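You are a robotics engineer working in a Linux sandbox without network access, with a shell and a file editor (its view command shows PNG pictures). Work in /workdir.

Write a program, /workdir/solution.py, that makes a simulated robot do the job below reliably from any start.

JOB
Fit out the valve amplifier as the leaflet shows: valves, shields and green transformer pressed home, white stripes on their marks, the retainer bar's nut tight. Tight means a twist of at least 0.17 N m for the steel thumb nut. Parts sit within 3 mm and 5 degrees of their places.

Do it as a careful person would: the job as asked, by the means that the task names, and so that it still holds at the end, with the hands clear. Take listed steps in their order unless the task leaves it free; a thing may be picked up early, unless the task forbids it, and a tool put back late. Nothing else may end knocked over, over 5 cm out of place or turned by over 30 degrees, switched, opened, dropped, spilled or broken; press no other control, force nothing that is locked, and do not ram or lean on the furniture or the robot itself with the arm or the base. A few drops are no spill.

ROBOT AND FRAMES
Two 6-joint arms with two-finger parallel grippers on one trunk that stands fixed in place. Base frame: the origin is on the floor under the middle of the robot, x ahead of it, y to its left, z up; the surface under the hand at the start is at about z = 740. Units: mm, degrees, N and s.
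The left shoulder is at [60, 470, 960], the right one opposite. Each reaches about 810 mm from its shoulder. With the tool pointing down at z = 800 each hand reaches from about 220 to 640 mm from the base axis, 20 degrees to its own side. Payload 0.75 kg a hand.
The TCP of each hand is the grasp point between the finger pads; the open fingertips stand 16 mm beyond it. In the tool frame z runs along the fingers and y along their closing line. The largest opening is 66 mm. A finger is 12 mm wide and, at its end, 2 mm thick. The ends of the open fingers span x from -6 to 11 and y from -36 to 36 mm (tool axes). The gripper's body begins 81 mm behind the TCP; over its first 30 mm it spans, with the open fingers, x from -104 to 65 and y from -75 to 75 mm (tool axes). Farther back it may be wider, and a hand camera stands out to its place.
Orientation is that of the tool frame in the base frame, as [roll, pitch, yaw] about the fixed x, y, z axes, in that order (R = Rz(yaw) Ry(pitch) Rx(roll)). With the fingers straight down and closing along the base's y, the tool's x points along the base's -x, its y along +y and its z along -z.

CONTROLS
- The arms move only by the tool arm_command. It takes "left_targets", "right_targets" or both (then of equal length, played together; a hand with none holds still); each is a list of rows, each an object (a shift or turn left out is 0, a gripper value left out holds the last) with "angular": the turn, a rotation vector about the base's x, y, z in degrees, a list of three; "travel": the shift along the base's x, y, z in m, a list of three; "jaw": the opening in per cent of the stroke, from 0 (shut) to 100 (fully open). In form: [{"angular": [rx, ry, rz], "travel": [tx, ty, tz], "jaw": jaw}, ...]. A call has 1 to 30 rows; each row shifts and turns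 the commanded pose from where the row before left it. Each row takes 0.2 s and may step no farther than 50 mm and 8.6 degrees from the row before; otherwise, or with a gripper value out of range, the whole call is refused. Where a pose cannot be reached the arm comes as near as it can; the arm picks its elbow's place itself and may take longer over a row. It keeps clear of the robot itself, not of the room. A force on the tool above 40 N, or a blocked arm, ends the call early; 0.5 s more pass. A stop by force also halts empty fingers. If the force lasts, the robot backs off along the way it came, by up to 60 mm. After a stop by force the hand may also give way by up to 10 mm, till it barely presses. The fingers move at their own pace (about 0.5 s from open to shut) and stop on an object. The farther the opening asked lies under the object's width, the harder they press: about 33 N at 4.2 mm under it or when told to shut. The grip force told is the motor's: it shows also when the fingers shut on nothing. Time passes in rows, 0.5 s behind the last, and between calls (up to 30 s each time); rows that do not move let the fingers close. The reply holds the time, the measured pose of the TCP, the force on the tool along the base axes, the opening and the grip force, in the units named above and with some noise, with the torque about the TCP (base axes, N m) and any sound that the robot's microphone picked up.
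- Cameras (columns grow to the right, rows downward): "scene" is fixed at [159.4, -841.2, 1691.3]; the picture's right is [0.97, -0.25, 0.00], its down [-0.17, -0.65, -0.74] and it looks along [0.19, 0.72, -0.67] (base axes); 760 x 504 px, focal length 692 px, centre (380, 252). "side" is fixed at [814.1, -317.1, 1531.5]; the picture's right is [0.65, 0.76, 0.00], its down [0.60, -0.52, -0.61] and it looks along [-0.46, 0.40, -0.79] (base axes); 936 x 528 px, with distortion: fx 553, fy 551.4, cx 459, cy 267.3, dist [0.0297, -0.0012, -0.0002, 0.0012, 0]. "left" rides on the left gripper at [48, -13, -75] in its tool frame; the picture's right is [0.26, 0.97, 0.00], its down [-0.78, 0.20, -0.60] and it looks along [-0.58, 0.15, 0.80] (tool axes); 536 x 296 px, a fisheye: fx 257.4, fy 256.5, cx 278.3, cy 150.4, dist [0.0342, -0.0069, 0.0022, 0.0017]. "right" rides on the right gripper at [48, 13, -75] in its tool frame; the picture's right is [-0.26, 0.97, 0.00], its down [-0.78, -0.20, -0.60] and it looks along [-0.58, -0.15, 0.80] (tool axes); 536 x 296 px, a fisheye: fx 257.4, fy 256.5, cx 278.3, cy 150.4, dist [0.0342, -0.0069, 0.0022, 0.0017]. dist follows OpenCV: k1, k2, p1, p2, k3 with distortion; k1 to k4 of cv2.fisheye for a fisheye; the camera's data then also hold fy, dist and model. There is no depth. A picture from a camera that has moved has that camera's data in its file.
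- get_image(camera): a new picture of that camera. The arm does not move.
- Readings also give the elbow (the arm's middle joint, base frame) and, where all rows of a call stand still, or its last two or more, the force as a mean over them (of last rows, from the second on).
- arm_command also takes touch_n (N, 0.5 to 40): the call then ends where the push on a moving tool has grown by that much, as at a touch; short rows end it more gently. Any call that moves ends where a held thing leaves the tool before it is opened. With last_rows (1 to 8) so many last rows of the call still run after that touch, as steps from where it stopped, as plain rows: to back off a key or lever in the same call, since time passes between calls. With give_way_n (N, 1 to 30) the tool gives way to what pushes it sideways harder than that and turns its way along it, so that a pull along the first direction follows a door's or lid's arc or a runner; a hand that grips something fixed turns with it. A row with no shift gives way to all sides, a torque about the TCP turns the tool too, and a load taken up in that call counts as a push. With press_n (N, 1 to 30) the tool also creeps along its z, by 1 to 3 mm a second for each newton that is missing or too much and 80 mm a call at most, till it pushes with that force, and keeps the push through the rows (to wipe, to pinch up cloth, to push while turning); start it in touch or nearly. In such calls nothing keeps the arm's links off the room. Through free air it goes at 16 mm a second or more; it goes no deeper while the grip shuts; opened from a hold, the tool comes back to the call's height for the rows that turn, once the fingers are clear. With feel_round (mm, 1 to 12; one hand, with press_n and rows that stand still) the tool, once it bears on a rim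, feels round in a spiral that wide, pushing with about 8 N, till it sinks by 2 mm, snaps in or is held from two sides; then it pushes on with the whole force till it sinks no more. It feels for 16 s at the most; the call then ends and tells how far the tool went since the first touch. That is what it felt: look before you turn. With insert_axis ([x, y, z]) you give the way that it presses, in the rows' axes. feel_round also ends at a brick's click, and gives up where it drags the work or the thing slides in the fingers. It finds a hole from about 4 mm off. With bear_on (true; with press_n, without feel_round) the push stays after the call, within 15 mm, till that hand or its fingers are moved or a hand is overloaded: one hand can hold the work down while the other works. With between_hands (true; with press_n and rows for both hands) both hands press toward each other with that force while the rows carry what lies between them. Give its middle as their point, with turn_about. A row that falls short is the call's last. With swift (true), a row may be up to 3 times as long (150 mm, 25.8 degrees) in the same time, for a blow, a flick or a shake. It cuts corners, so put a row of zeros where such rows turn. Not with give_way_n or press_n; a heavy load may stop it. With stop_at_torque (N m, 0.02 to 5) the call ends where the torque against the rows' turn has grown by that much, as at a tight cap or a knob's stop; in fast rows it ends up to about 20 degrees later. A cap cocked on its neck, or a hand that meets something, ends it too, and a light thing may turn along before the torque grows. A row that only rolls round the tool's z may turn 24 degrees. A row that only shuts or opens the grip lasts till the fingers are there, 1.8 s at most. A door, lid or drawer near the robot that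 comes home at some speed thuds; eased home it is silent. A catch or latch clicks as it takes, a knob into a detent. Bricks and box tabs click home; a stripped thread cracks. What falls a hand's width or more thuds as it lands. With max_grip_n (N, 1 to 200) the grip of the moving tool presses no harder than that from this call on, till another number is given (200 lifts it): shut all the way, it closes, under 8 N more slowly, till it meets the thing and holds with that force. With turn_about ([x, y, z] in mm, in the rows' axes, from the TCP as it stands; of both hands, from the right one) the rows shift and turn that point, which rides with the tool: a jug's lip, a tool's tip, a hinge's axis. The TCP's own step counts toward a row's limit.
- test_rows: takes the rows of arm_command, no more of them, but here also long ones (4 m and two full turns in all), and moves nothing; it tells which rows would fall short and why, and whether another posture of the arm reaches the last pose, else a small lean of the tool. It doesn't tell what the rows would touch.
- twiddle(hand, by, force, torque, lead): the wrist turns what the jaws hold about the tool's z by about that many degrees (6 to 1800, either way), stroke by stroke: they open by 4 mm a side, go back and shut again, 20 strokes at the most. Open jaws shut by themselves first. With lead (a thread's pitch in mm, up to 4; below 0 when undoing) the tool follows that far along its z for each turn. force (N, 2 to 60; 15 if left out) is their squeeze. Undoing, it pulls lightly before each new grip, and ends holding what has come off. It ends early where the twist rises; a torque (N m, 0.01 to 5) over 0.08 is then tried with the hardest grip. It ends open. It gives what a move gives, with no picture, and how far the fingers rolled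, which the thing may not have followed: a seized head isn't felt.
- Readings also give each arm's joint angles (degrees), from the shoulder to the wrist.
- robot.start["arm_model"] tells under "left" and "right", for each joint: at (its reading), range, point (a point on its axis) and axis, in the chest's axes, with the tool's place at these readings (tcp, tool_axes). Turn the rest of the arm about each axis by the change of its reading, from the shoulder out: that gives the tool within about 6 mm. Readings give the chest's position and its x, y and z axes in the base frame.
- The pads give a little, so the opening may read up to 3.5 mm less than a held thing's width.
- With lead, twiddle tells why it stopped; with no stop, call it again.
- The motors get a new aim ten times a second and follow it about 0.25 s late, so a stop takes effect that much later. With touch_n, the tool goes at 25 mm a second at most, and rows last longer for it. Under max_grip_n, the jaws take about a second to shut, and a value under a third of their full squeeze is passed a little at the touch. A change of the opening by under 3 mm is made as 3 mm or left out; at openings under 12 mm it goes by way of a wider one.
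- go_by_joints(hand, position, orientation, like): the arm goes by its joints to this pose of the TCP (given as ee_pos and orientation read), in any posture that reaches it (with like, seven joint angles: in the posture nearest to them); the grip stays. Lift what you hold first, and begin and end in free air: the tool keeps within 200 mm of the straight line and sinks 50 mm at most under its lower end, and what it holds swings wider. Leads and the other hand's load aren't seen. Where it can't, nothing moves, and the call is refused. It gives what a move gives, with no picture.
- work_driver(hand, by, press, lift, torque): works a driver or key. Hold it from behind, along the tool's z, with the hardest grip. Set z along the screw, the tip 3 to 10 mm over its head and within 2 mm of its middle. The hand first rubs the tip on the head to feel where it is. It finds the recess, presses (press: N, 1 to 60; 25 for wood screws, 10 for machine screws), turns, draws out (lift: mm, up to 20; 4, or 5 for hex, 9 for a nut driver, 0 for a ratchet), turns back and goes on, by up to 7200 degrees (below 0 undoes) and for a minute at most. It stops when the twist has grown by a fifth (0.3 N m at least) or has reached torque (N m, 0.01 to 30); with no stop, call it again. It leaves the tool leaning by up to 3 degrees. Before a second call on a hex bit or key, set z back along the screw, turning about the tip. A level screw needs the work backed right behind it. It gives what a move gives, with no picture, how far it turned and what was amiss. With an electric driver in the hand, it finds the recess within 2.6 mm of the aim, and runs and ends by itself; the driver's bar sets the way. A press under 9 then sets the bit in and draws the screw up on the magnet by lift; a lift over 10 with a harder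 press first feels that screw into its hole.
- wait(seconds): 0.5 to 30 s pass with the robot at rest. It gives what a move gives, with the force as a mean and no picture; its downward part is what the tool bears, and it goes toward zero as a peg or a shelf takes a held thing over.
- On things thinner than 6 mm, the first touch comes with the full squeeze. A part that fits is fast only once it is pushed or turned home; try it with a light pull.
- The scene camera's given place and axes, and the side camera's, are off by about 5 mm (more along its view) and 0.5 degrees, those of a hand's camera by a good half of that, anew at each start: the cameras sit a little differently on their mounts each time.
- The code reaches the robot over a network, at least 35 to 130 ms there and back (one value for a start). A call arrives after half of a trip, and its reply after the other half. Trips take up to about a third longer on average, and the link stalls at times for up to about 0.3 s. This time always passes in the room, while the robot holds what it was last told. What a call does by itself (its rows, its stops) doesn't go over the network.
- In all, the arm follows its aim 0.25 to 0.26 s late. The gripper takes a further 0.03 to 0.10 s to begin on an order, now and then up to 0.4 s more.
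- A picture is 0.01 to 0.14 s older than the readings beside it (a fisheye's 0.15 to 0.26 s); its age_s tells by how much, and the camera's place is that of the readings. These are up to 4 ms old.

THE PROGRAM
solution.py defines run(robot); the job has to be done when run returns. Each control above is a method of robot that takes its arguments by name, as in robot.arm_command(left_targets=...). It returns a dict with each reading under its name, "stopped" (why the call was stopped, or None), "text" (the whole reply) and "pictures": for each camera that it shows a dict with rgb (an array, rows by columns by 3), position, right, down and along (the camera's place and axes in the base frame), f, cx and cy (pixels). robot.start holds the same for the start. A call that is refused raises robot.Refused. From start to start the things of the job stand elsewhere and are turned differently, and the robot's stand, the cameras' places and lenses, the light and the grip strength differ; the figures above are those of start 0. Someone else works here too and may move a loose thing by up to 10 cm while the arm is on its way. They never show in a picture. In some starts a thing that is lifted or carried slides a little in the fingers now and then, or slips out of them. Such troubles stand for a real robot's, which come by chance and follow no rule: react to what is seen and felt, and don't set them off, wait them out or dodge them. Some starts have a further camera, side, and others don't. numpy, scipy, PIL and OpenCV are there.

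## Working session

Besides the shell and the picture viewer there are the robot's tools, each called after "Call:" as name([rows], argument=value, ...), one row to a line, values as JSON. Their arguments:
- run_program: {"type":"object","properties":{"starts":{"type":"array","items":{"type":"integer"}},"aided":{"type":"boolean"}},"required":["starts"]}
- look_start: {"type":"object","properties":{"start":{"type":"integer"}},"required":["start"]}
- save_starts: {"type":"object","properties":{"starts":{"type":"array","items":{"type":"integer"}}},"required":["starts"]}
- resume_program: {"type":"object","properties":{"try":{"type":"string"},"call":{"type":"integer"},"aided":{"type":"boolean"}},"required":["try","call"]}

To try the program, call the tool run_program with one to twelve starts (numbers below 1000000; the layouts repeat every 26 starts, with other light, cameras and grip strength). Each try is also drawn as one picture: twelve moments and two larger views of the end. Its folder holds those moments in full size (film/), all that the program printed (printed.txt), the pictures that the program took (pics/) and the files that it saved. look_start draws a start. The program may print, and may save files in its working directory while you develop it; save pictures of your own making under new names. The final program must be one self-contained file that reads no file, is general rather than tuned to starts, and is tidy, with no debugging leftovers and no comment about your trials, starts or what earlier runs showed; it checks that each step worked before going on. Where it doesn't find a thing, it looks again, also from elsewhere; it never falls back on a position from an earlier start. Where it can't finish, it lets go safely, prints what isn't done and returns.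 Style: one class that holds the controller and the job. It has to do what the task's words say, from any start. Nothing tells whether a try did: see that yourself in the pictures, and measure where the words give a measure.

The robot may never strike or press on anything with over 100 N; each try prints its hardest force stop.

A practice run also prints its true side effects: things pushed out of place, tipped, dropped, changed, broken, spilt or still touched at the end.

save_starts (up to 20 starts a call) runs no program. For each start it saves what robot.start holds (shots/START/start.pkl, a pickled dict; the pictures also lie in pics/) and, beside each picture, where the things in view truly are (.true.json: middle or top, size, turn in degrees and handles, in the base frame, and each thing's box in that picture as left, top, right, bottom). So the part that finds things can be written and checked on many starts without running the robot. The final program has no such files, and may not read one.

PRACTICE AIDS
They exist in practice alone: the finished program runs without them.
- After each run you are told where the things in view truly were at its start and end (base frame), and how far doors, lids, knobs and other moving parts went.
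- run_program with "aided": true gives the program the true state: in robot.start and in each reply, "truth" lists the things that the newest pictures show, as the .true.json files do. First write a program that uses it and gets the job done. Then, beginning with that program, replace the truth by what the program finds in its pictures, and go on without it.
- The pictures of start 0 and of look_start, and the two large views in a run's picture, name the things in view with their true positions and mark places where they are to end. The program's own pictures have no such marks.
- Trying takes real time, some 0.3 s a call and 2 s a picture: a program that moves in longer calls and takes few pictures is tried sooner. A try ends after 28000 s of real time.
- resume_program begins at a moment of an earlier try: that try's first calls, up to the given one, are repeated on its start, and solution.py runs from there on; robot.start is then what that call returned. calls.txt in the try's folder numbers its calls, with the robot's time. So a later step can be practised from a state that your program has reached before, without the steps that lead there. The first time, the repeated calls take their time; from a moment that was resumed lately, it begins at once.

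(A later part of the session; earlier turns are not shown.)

```bash
cd /workdir; ls src; wc -l src/*; diff -rq src src_068; cat src/75_fit.py
```

```text
00_head.py
05_init.py
10_arm.py
20_see.py
30_amp.py
35_parts.py
40_survey.py
50_plan.py
60_grasp.py
65_slide.py
70_handle.py
72_roll.py
75_fit.py
80_job.py
99_run.py
   169 src/00_head.py
    11 src/05_init.py
   346 src/10_arm.py
   170 src/20_see.py
   207 src/30_amp.py
   260 src/35_parts.py
   122 src/40_survey.py
    95 src/50_plan.py
   230 src/60_grasp.py
    57 src/65_slide.py
   297 src/70_handle.py
    63 src/72_roll.py
   239 src/75_fit.py
   103 src/80_job.py
     2 src/99_run.py
  2371 total
Files src/00_head.py and src_068/00_head.py differ
Files src/35_parts.py and src_068/35_parts.py differ
Files src/70_handle.py and src_068/70_handle.py differ
Only in src: 72_roll.py
Files src/75_fit.py and src_068/75_fit.py differ

    # ---------------------------------------------------------------- putting parts on the amplifier

    def sight_again(self, views):
        """Corrects the amplifier's pose as this hand sees it; once the bar is on, that tells best where the post is."""
        arm, views = views[0].arm, [self.past_load(view) for view in views]
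        sighting = self.sight_amp(views, arm.amp, (3.0, 0.7), (7, 3, 2, 1.5))
        if self.filled("bar", POST):
            foot, frame = self.home_pose("bar", POST, sighting.amp if len(views) == 1 else arm.amp)
            fit = self.fit(views, "bar", foot, frame, (5.0, 5.0, 3.0, 1.0, 1.0, 8.0) if len(views) == 1 else (2.0, 2.0, 1.0, 1.0, 1.0, 8.0), (7, 3, 2))
            if fit.share > 0.45:
                arm.amp = (fit.foot - sighting.amp[1] @ np.append(POST, POST_SHOULDER - DECK), sighting.amp[1])
                return
        if sighting.share > 0.45:
            arm.amp = sighting.amp
        elif len(views) == 1:
            self.lost.append(self.amp[0])
            raise Trouble("the amplifier is not where it was")

    def line_up(self, arm, spot, level):
        """Brings the held part's foot over a spot of the amplifier by sight; gives the views."""
        part, arm.amp = arm.holds, self.amp
        frame, merit = self.best_turn(arm, *self.home_pose(part.kind, spot), False)
        if merit < min(part.merit, 0.0) - 3.0:
            raise Trouble(f"the {NAMES[part.kind]} is held wrongly for its place")
        frame = arm.amp[1].T @ frame

        def over(height):
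            return self.hand_for(part, self.on_amp(*spot, level + height, arm.amp), arm.amp[1] @ frame)

        points = self.on_amp(*spot, level) + rings({"bar": (45.0, -35.0), "nut": (30.0, -13.0), "shield": (26.0, RIM - level)}.get(part.kind, (20.0, 0.0)))[::4]
        self.travel(arm, self.vantage(arm, *over(14.0), points, self.solids(part)), rest=2)
        views = [self.inspect(arm)]
        self.sight_again(views)
        self.travel(arm, self.joints_for(arm, *over(14.0)), rest=2)
        views.append(self.inspect(arm))
        self.sight_again(views)
        self.move(arm, *over(6.0), 6.0, rest=2)
        self.settle(arm, part.inside[0], self.on_amp(*spot, level + 6.0, arm.amp), 4.0, 2.0)
        return views

    def turn_of(self, arm, part, frame):
        """How far the part in this hand is turned about the upright of these axes."""
        return bearing(frame.T @ self.held_pose(arm, part.inside)[1][:, 0])

    def free_turns(self, arm, part, foot, frame):
        """The range of turns through which the hand can go round a seated part, from where it is."""
        turns = np.arange(-240.0, 241.0, 4.0)
        places, axes = self.hand_for(part, foot, frame @ spin(2, self.turn_of(arm, part, frame) + turns))
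        merit = self.rate(arm, part.kind, foot, frame, places, axes, self.solids(part))
        here = np.argmin(np.abs(turns) + 999.0 * (merit < -50.0))
        runs = ndimage.label(merit > max(min(merit[np.abs(turns - turns[here]) < 42.0].max() - 2.5, 2.0, merit[here] - 0.3), -50.0))[0]
        free = turns[runs == runs[here]] if runs[here] else np.zeros(1)
        return free.min(), free.max()

    def swivel(self, arm, foot, frame, angle, **options):
        """Carries the hand round the axis of the seated part that it holds, bearing on it lightly."""
        part, strain = arm.holds, self.strain(arm, foot, 2.0)
        start, joints, path = self.turn_of(arm, part, frame), arm.joints, []
        count = int(abs(angle) / 6.0) + 1
        for share in np.arange(1, count + 1) / count:
            joints = self.joints_for(arm, *self.hand_for(part, foot, frame @ spin(2, start + share * angle)), joints)
            path.append(joints + strain)
        self.follow(arm, path, rest=2, **options)

    def regrip(self, arm, foot, frame, angle):
        """Lets a seated part go and takes it again this much farther round."""
        part = arm.holds
        self.put_at(part, foot, frame @ spin(2, self.turn_of(arm, part, frame)))
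        self.release(arm)
        part.inside = (part.planned[0] * (1, 0, 1), part.planned[1] @ spin(2, bearing(part.planned[1].T @ part.inside[1][:, 0]) - angle))
        self.set_jaw(arm, self.opening_for(arm, part, *self.hand_for(part, foot, part.frame)), 1)
        self.reach_for(arm, part)
        self.clasp(arm, part)

    def turn_by(self, arm, foot, frame, angle):
        """Turns a seated part, with new grips where the hand runs out of room."""
        part = arm.holds
        for _ in range(16):
            low, high = self.free_turns(arm, part, foot, frame)
            step = np.clip(angle, low - 2.0, high + 2.0)
            if abs(step) < min(abs(angle), 12.0):
                self.regrip(arm, foot, frame, np.clip(-angle - 12.0 * np.sign(angle), low, high))
                continue
            before = self.turn_of(arm, part, frame)
            self.swivel(arm, foot, frame, step)
            angle -= step + wrap(self.turn_of(arm, part, frame) - before - step)
            if abs(angle) < 0.7:
                return
        raise Trouble(f"there is no room to turn the {NAMES[part.kind]}")

    def stripe_to_mark(self, arm, foot, frame):
        """Turns a seated part till its stripe is at the mark; a stripe that is in doubt is read anew on the way."""
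        part = arm.holds
        for _ in range(4):
            if part.doubt > SURE:
                self.read_stripe(part, [self.inspect(arm, False)])
            turn = self.turn_of(arm, part, frame)
            if abs(turn) < 1.0:
                break
            self.turn_by(arm, foot, frame, -turn)
            if part.doubt > FAIR:
                break
        if part.doubt > FAIR:
            raise Trouble(f"the stripe of the {NAMES[part.kind]} has to be looked at again")

    def stripe_miss(self, part):
        """Looks at a fitted part from the side of its mark; gives how far the stripe is off it."""
        part.doubt, part.looked = 20.0, np.zeros(360)
        arm = self.view_stripe(part)
        miss = bearing(self.home_pose(part.kind, part.seat, arm.amp)[1].T @ part.frame[:, 0]) * (part.doubt < FAIR)
        self.put_at(part, *self.home_pose(part.kind, part.seat))
        part.doubt = 1.0
        return miss

    def true_up(self, part):
        """Checks the stripe of a fitted part; if that is off its mark, the part is twisted loose, to be turned and pressed home anew."""
        while part.home and part.misses < 7:
            miss = self.stripe_miss(part)
            if abs(miss) < min(2.4 + 0.3 * part.misses, 3.9):
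                return
            move, part.misses = self.grip_in_place(part), part.misses + 1
            self.take(move)
            arm, foot, frame = move.arm, self.spot(move.arm, part.inside[0]), self.home_pose(part.kind, part.seat, move.arm.amp)[1]
            low, high = self.free_turns(arm, part, foot, frame)
            for angle in (7.0, 10.0, 13.0):
                if part.home:
                    self.swivel(arm, foot, frame, angle if min(high, 14.0) - miss > miss - max(low, -14.0) else -angle)
            if not part.home:
                self.move(arm, self.tool_pose(arm)[0] + 6.0 * UP, self.tool_pose(arm)[1], 6.0, rest=2)
                self.sink(arm, part.inside[0], foot[2] + 2.0)
            self.put_at(part, foot, frame @ spin(2, self.turn_of(arm, part, frame)))
            part.others, part.doubt, self.pops = None, 2.0 * FAIR, []
            self.release(arm)

    def plug_in(self, arm, spot):
        """Seats the held valve or transformer in its socket, turns it to its mark and presses it home."""
        part = arm.holds
        if not part.seat:
            self.line_up(arm, spot, RIM)
            mouth = self.on_amp(*spot, RIM, arm.amp)
            if not self.land(arm, part.inside[0], mouth, RIM - SHAPES[part.kind].home, 2.6 if part.kind == "small" else 5.0):
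                raise Trouble(f"the {NAMES[part.kind]} did not go into its socket")
            part.seat, foot = spot, self.spot(arm, part.inside[0])
            if part.kind in STRIPES and np.hypot(*(foot - mouth)[:2]) > 3.0:
                self.regrip(arm, np.append(mouth[:2], foot[2]), arm.amp[1], 0.0)
        foot = self.spot(arm, part.inside[0])
        if part.kind in STRIPES and part.others is None:
            self.stripe_to_mark(arm, foot, self.home_pose(part.kind, spot, arm.amp)[1])
        self.touch_down(arm, part.inside[0], foot - 2.0 * UP, part.kind not in STRIPES)
        self.press_home(arm, foot)
        if part.kind in STRIPES:
            self.true_up(part)

    def press_home(self, arm, foot):
        """Presses the seated part till it snaps in; one that was in before and only doubted need not snap."""
        part = arm.holds
        self.press(arm, foot)
        if not part.home:
            if part.others is None:
                part.doubt = max(part.doubt, 2.0 * FAIR)
                raise Trouble(f"the {NAMES[part.kind]} did not snap in")
            self.suspect(part.others)
        self.leave_home(arm, part.seat)

    def leave_home(self, arm, spot):
        part = arm.holds
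        part.seat, part.home, part.others = spot, spot, None
        self.put_at(part, *self.home_pose(part.kind, spot))
        self.release(arm)

    def cover(self, arm, spot):
        """Lowers the held shield over a small valve, which a touch from the side would loosen, and presses it onto the socket."""
        part, top = arm.holds, SHAPES["small"].home + SHAPES["small"].height
        if not part.seat:
            self.line_up(arm, spot, top - 2.5)
            point, axes, rim = part.inside[0], self.tool_pose(arm)[1], self.on_amp(*spot, RIM, arm.amp)
            self.aim_over(arm, point, self.on_amp(*spot, top - 10.0, arm.amp))
            if self.touch_down(arm, point, self.on_amp(*spot, top - 7.5, arm.amp), False) > 1.5 or not self.lower(arm, point, rim + 2.0 * UP, axes):
                raise Trouble("the shield does not slide down over its valve")
            if not self.hop(arm, point, rim):
                raise Trouble("the shield does not go over its socket")
            part.seat = spot
            self.sink(arm, point, RIM - 10.0)
            if not self.filled("small", spot):
                raise Trouble("a small valve popped out under its shield")
        self.press_home(arm, self.spot(arm, part.inside[0]))

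    def onto_post(self, arm, depth):
        """Feels the hole of the held part onto the post and lets it sink this far."""
        part = arm.holds
        if not self.land(arm, part.inside[0], self.on_amp(*POST, POST_TOP, arm.amp), depth, 0.5 * depth - 1.0):
            raise Trouble(f"the {NAMES[part.kind]} did not go onto the post")

    def lay_bar(self, arm, spot):
        """Lowers the bar over the post till it lies on the post's shoulder and the large valves."""
        self.line_up(arm, spot, POST_TOP)
        self.onto_post(arm, 12.0)
        home, point = self.home_pose("bar", spot, arm.amp)[0], arm.holds.inside[0]
        if self.touch_down(arm, point, home - 2.0 * UP) > 4.5 and not self.seek(arm, point, home, 2.0):
            raise Trouble("the retainer bar does not come down on the valves")
        self.leave_home(arm, spot)

    def stroke(self, arm, foot, frame, angle):
        """Turns the nut by a stroke; tells whether the twist stopped it."""
        try:
            self.swivel(arm, foot, frame, angle, stop_at_torque=TIGHT)
        except Trouble:
            if "torque" not in (self.reply["stopped"] or ""):
                raise
            return True
        return False

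    def screw_on(self, arm, spot):
        """Sets the nut on the post and turns it down, stroke by stroke, till the twist stops it twice running."""
        part = arm.holds
        if not part.seat:
            if self.upside_down(part, self.line_up(arm, spot, POST_TOP)):
                return self.turn_over(arm)
            self.onto_post(arm, 9.0)
            part.seat, part.turned = spot, 1.0
        foot, frame, stops, spent = self.spot(arm, part.inside[0]), arm.amp[1], 0, False
        while part.turned < 2.0 * 360.0 * NUT_RUN / PITCH:
            low, high = self.free_turns(arm, part, foot, frame)
            if high - low < 12.0:
                raise Trouble("there is no room to turn the thumb nut")
            if spent or low > -20.0:
                self.regrip(arm, foot, frame, min(high, 150.0 + low))
                foot = foot + 0.6 * (self.spot(arm, part.inside[0]) - foot) * (1, 1, 0)
                low = self.free_turns(arm, part, foot, frame)[0]
            before = self.turn_of(arm, part, frame)
            stops = stops + 1 if self.stroke(arm, foot, frame, np.clip(low, -150.0, -12.0)) else 0
            turn, spent = abs(wrap(self.turn_of(arm, part, frame) - before)), not stops
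            if stops > 1 and turn < 15.0 and part.turned > 180.0 * NUT_RUN / PITCH:
                self.leave_home(arm, spot)
                return
            part.turned += max(turn, 10.0)
            foot = foot + 0.6 * (self.spot(arm, part.inside[0]) - foot) * (1, 1, 0) - UP * PITCH * turn / 360.0 * (part.turned < 360.0 * NUT_RUN / PITCH)
        raise Trouble("the thumb nut does not get tight")
```

```bash
cd /workdir; cat src/80_job.py src/72_roll.py src/99_run.py
```

```text
    # ---------------------------------------------------------------- the job

    def take_stock(self, views):
        """Finds the bench, the fixtures and the parts in the views of a survey."""
        self.find_bench(views)
        self.find_rack(views)
        self.find_neighbours(views)
        self.find_loose(views)
        self.back = max([self.back] + [part.foot[0] + SHAPES[part.kind].radius + 20.0 for part in self.parts])
        self.near = max(self.front + 35.0, min((part.foot[0] + 10.0 for part in self.parts), default=0.0))
        for bar in self.loose("bar"):
            self.fixtures.append(np.array([*bar.foot[:2], bearing(bar.frame[:, 0]), 20.0, 24.0, 0.0, TABLE + 13.0]))
        self.failures = dict.fromkeys(self.steps(), 0)

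    def steps(self):
        """The places to fill, in the leaflet's order; where that is free, the awkward ones first."""
        valves = self.in_order([(kind, spot) for kind, spots in SOCKETS.items() for spot in spots])
        return valves + self.in_order([("shield", spot) for spot in SOCKETS["small"]], valves) + [("bar", POST), ("nut", POST)]

    def filled(self, kind, spot):
        return any(part.kind == kind and part.home == spot for part in self.parts)

    def advance(self, kind, spot):
        """Carries one part: to its place, or out of harm's way."""
        if self.lost or not any(part.kind == kind and part.seat in (None, spot) for part in self.parts):
            self.look_again()
        arm = next((arm for arm in self.arms.values() if arm.holds), None)
        if arm is None:
            for part in self.parts:
                if part.kind == kind and kind in STRIPES and part.others is None and not part.home:
                    self.seek_stripe(part)
            move = self.next_move(kind, spot)
            push = self.best_push(move.part) if move.merit < -6.0 and not move.part.seat else None
            if push:
                return self.slide(push)
            if move.merit < -12.5:
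                raise Trouble(f"neither hand can take the {NAMES[kind]} to its place")
            arm = move.arm
            move.part.tried.append((arm, move.axes))
            self.take(move)
            if move.aside or not move.part.seat:
                self.lift(arm)
            if move.aside:
                return self.set_down(arm, *move.aside)
        elif arm.holds.kind != kind or arm.holds.misses % 2 == 0:
            return self.put_away(arm)
        arm.holds.misses += 1
        return {"shield": self.cover, "bar": self.lay_bar, "nut": self.screw_on}.get(kind, self.plug_in)(arm, spot)

    def recover(self):
        """Gets the hands into free air after a step has gone wrong; a part that is fast, or only needs a new grip, stays in its seat."""
        for arm in self.arms.values():
            part, height = arm.holds, self.tool_pose(arm)[0][2]
            seated = part and part.seat and self.held_pose(arm)[0][2] < (POST_TOP if part.seat == POST else RIM) + 1.5
            if seated and (part.home or part.turned or part.others is not None or part.kind in SOCKETS and part.doubt > FAIR and part.misses % 3):
                self.put_at(part, *self.held_pose(arm))
                self.release(arm)
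            elif part and height < 950.0:
                self.lift(arm)
            elif height < 950.0:
                self.rise(arm, min(height + 80.0, 960.0))

    def work(self):
        """Fills place after place; a step that goes wrong is tried again, or later where the order is free."""
        troubled = False
        for _ in range(80):
            left = [step for step in self.failures if not self.filled(*step)]
            step = min(left, key=lambda step: (STAGES[step[0]], self.failures[step] // 3), default=None)
            if step is None or self.failures[step] >= 9:
                return
            try:
                if troubled:
                    self.recover()
                troubled = False
                self.advance(*step)
            except (Trouble, ValueError, self.robot.Refused) as trouble:
                print(f"{NAMES[step[0]]}: {trouble}")
                self.failures[step], troubled = self.failures[step] + 1, True

    def withdraw(self):
        """Puts down what the hands still hold and takes them clear."""
        for attempt in range(3):
            try:
                self.recover()
                for arm in self.arms.values():
                    if arm.holds and attempt < 2:
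                        self.put_away(arm)
                    self.retire(arm)
                return
            except (Trouble, self.robot.Refused) as trouble:
                print(trouble)

    def run(self):
        try:
            self.take_stock(self.survey())
            self.work()
        except (Trouble, self.robot.Refused) as trouble:
            print(trouble)
        self.withdraw()
        left = {kind: count - sum(part.kind == kind and bool(part.home) for part in self.parts) for kind, count in COUNTS.items()}
        left = ", ".join(f"{count} {NAMES[kind]}" for kind, count in left.items() if count)
        print(f"Not fitted: {left}." if left else "The amplifier is fitted out.")

    # ---------------------------------------------------------------- turning the nut over

    def upside_down(self, part, views):
        """Whether these views of the held nut show its collar on top."""
        def score(view, look):
            foot, frame = view.tool[0] + view.tool[1] @ part.inside[0], view.tool[1] @ part.inside[1]
            return max(self.fit([view], look, foot + lift * frame[:, 2], frame, (2.0, 2.0, 2.0, 1.5, 1.5, 0.01), pivot=9.0).score for lift in (-2.0, 0.0, 2.0, 4.0))

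        return sum(score(view, "upturned") - score(view, "nut") for view in views) > 0.0

    def rolling_place(self, arm, pad):
        """A free spot and a heading at which the hand can swing through the whole of ROLL just over the bench."""
        headings, options = np.arange(0.0, 360.0, 15.0), []
        axes = attitude(headings[:, None], np.linspace(*ROLL, 9))
        for spot in self.free_spots(arm.holds, 8):
            places = spot + (HUB + 3.0) * UP - axes @ pad
            merit = self.rate(arm, "nut", spot, np.eye(3), places, axes, self.solids(arm.holds)).min(1)
            merit -= 0.1 * np.abs(np.diff(self.inverse(arm, places, axes)[0], axis=1)).max((1, 2))
            options.append((merit.max(), spot, headings[merit.argmax()]))
        merit, spot, heading = max(options, key=lambda option: option[0], default=(-99.0, None, None))
        if merit < -8.0:
            raise Trouble("there is no room to turn the thumb nut over")
        return spot, heading

    def lean_about(self, arm, point, goal, heading, leans):
        """Swings the hand from one lean to another, with a point of it kept at a goal."""
        joints, path = arm.joints, []
        for axes in attitude(heading, np.linspace(*leans, int(np.ptp(leans) / 5.0) + 2)):
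            joints = self.joints_for(arm, goal - axes @ point, axes, joints)
            path.append(joints)
        self.follow(arm, path, rest=2)

    def turn_over(self, arm):
        """Sets down a nut that is held upside down and rolls it over its rim, with a new grip for each quarter turn."""
        part, pad = arm.holds, np.array([PAD[0], 0.0, 11.0])
        (spot, heading), upward = self.rolling_place(arm, pad), part.inside[1][:, 2]
        middle, lean = part.inside[0] + 7.0 * upward, np.degrees(np.arctan2(-upward[0], -upward[2]))
        self.travel(arm, self.joints_for(arm, spot + 30.0 * UP - attitude(heading, lean) @ middle, attitude(heading, lean)), rest=1)
        arm.holds = None
        self.forget(part, spot)
        for height in RIM_MIDDLES:
            axes = attitude(heading, lean)
            self.move(arm, spot + (height + 7.0) * UP - axes @ middle, axes, 6.0, rest=2)
            self.touch_down(arm, middle, spot + (height - 8.0) * UP)
            spot = self.spot(arm, middle) - height * UP
            self.relax(arm, 0.8)
            self.set_jaw(arm, 2.0 * SHAPES["nut"].radius + OPENING, 2)
            if height == RIM_MIDDLES[-1]:
                break
            self.lean_about(arm, pad, spot + (HUB + 9.0) * UP, heading, (lean, ROLL[0]))
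            self.settle(arm, pad, spot + (HUB + 7.0) * UP, 1.2, 3.0)
            self.touch_down(arm, pad, spot + (HUB - 7.0) * UP)
            spot[2] = self.spot(arm, pad)[2] - HUB
            self.relax(arm, -0.8)
            self.set_jaw(arm, 0.0)
            if abs(arm.gap - 2.0 * SHAPES["nut"].radius + 1.0) > 3.5:
                self.set_jaw(arm, 2.0 * SHAPES["nut"].radius + OPENING)
                raise Trouble("the thumb nut got away as it was turned over")
            place, axes = self.tool_pose(arm)
            middle, lean = (spot + height * UP - place) @ axes * (1, 0, 1), ROLL[1]
            self.lean_about(arm, middle, spot + 28.0 * UP, heading, ROLL)
        self.rise(arm, TABLE + 60.0)
def run(robot):
    Fitter(robot).run()
```

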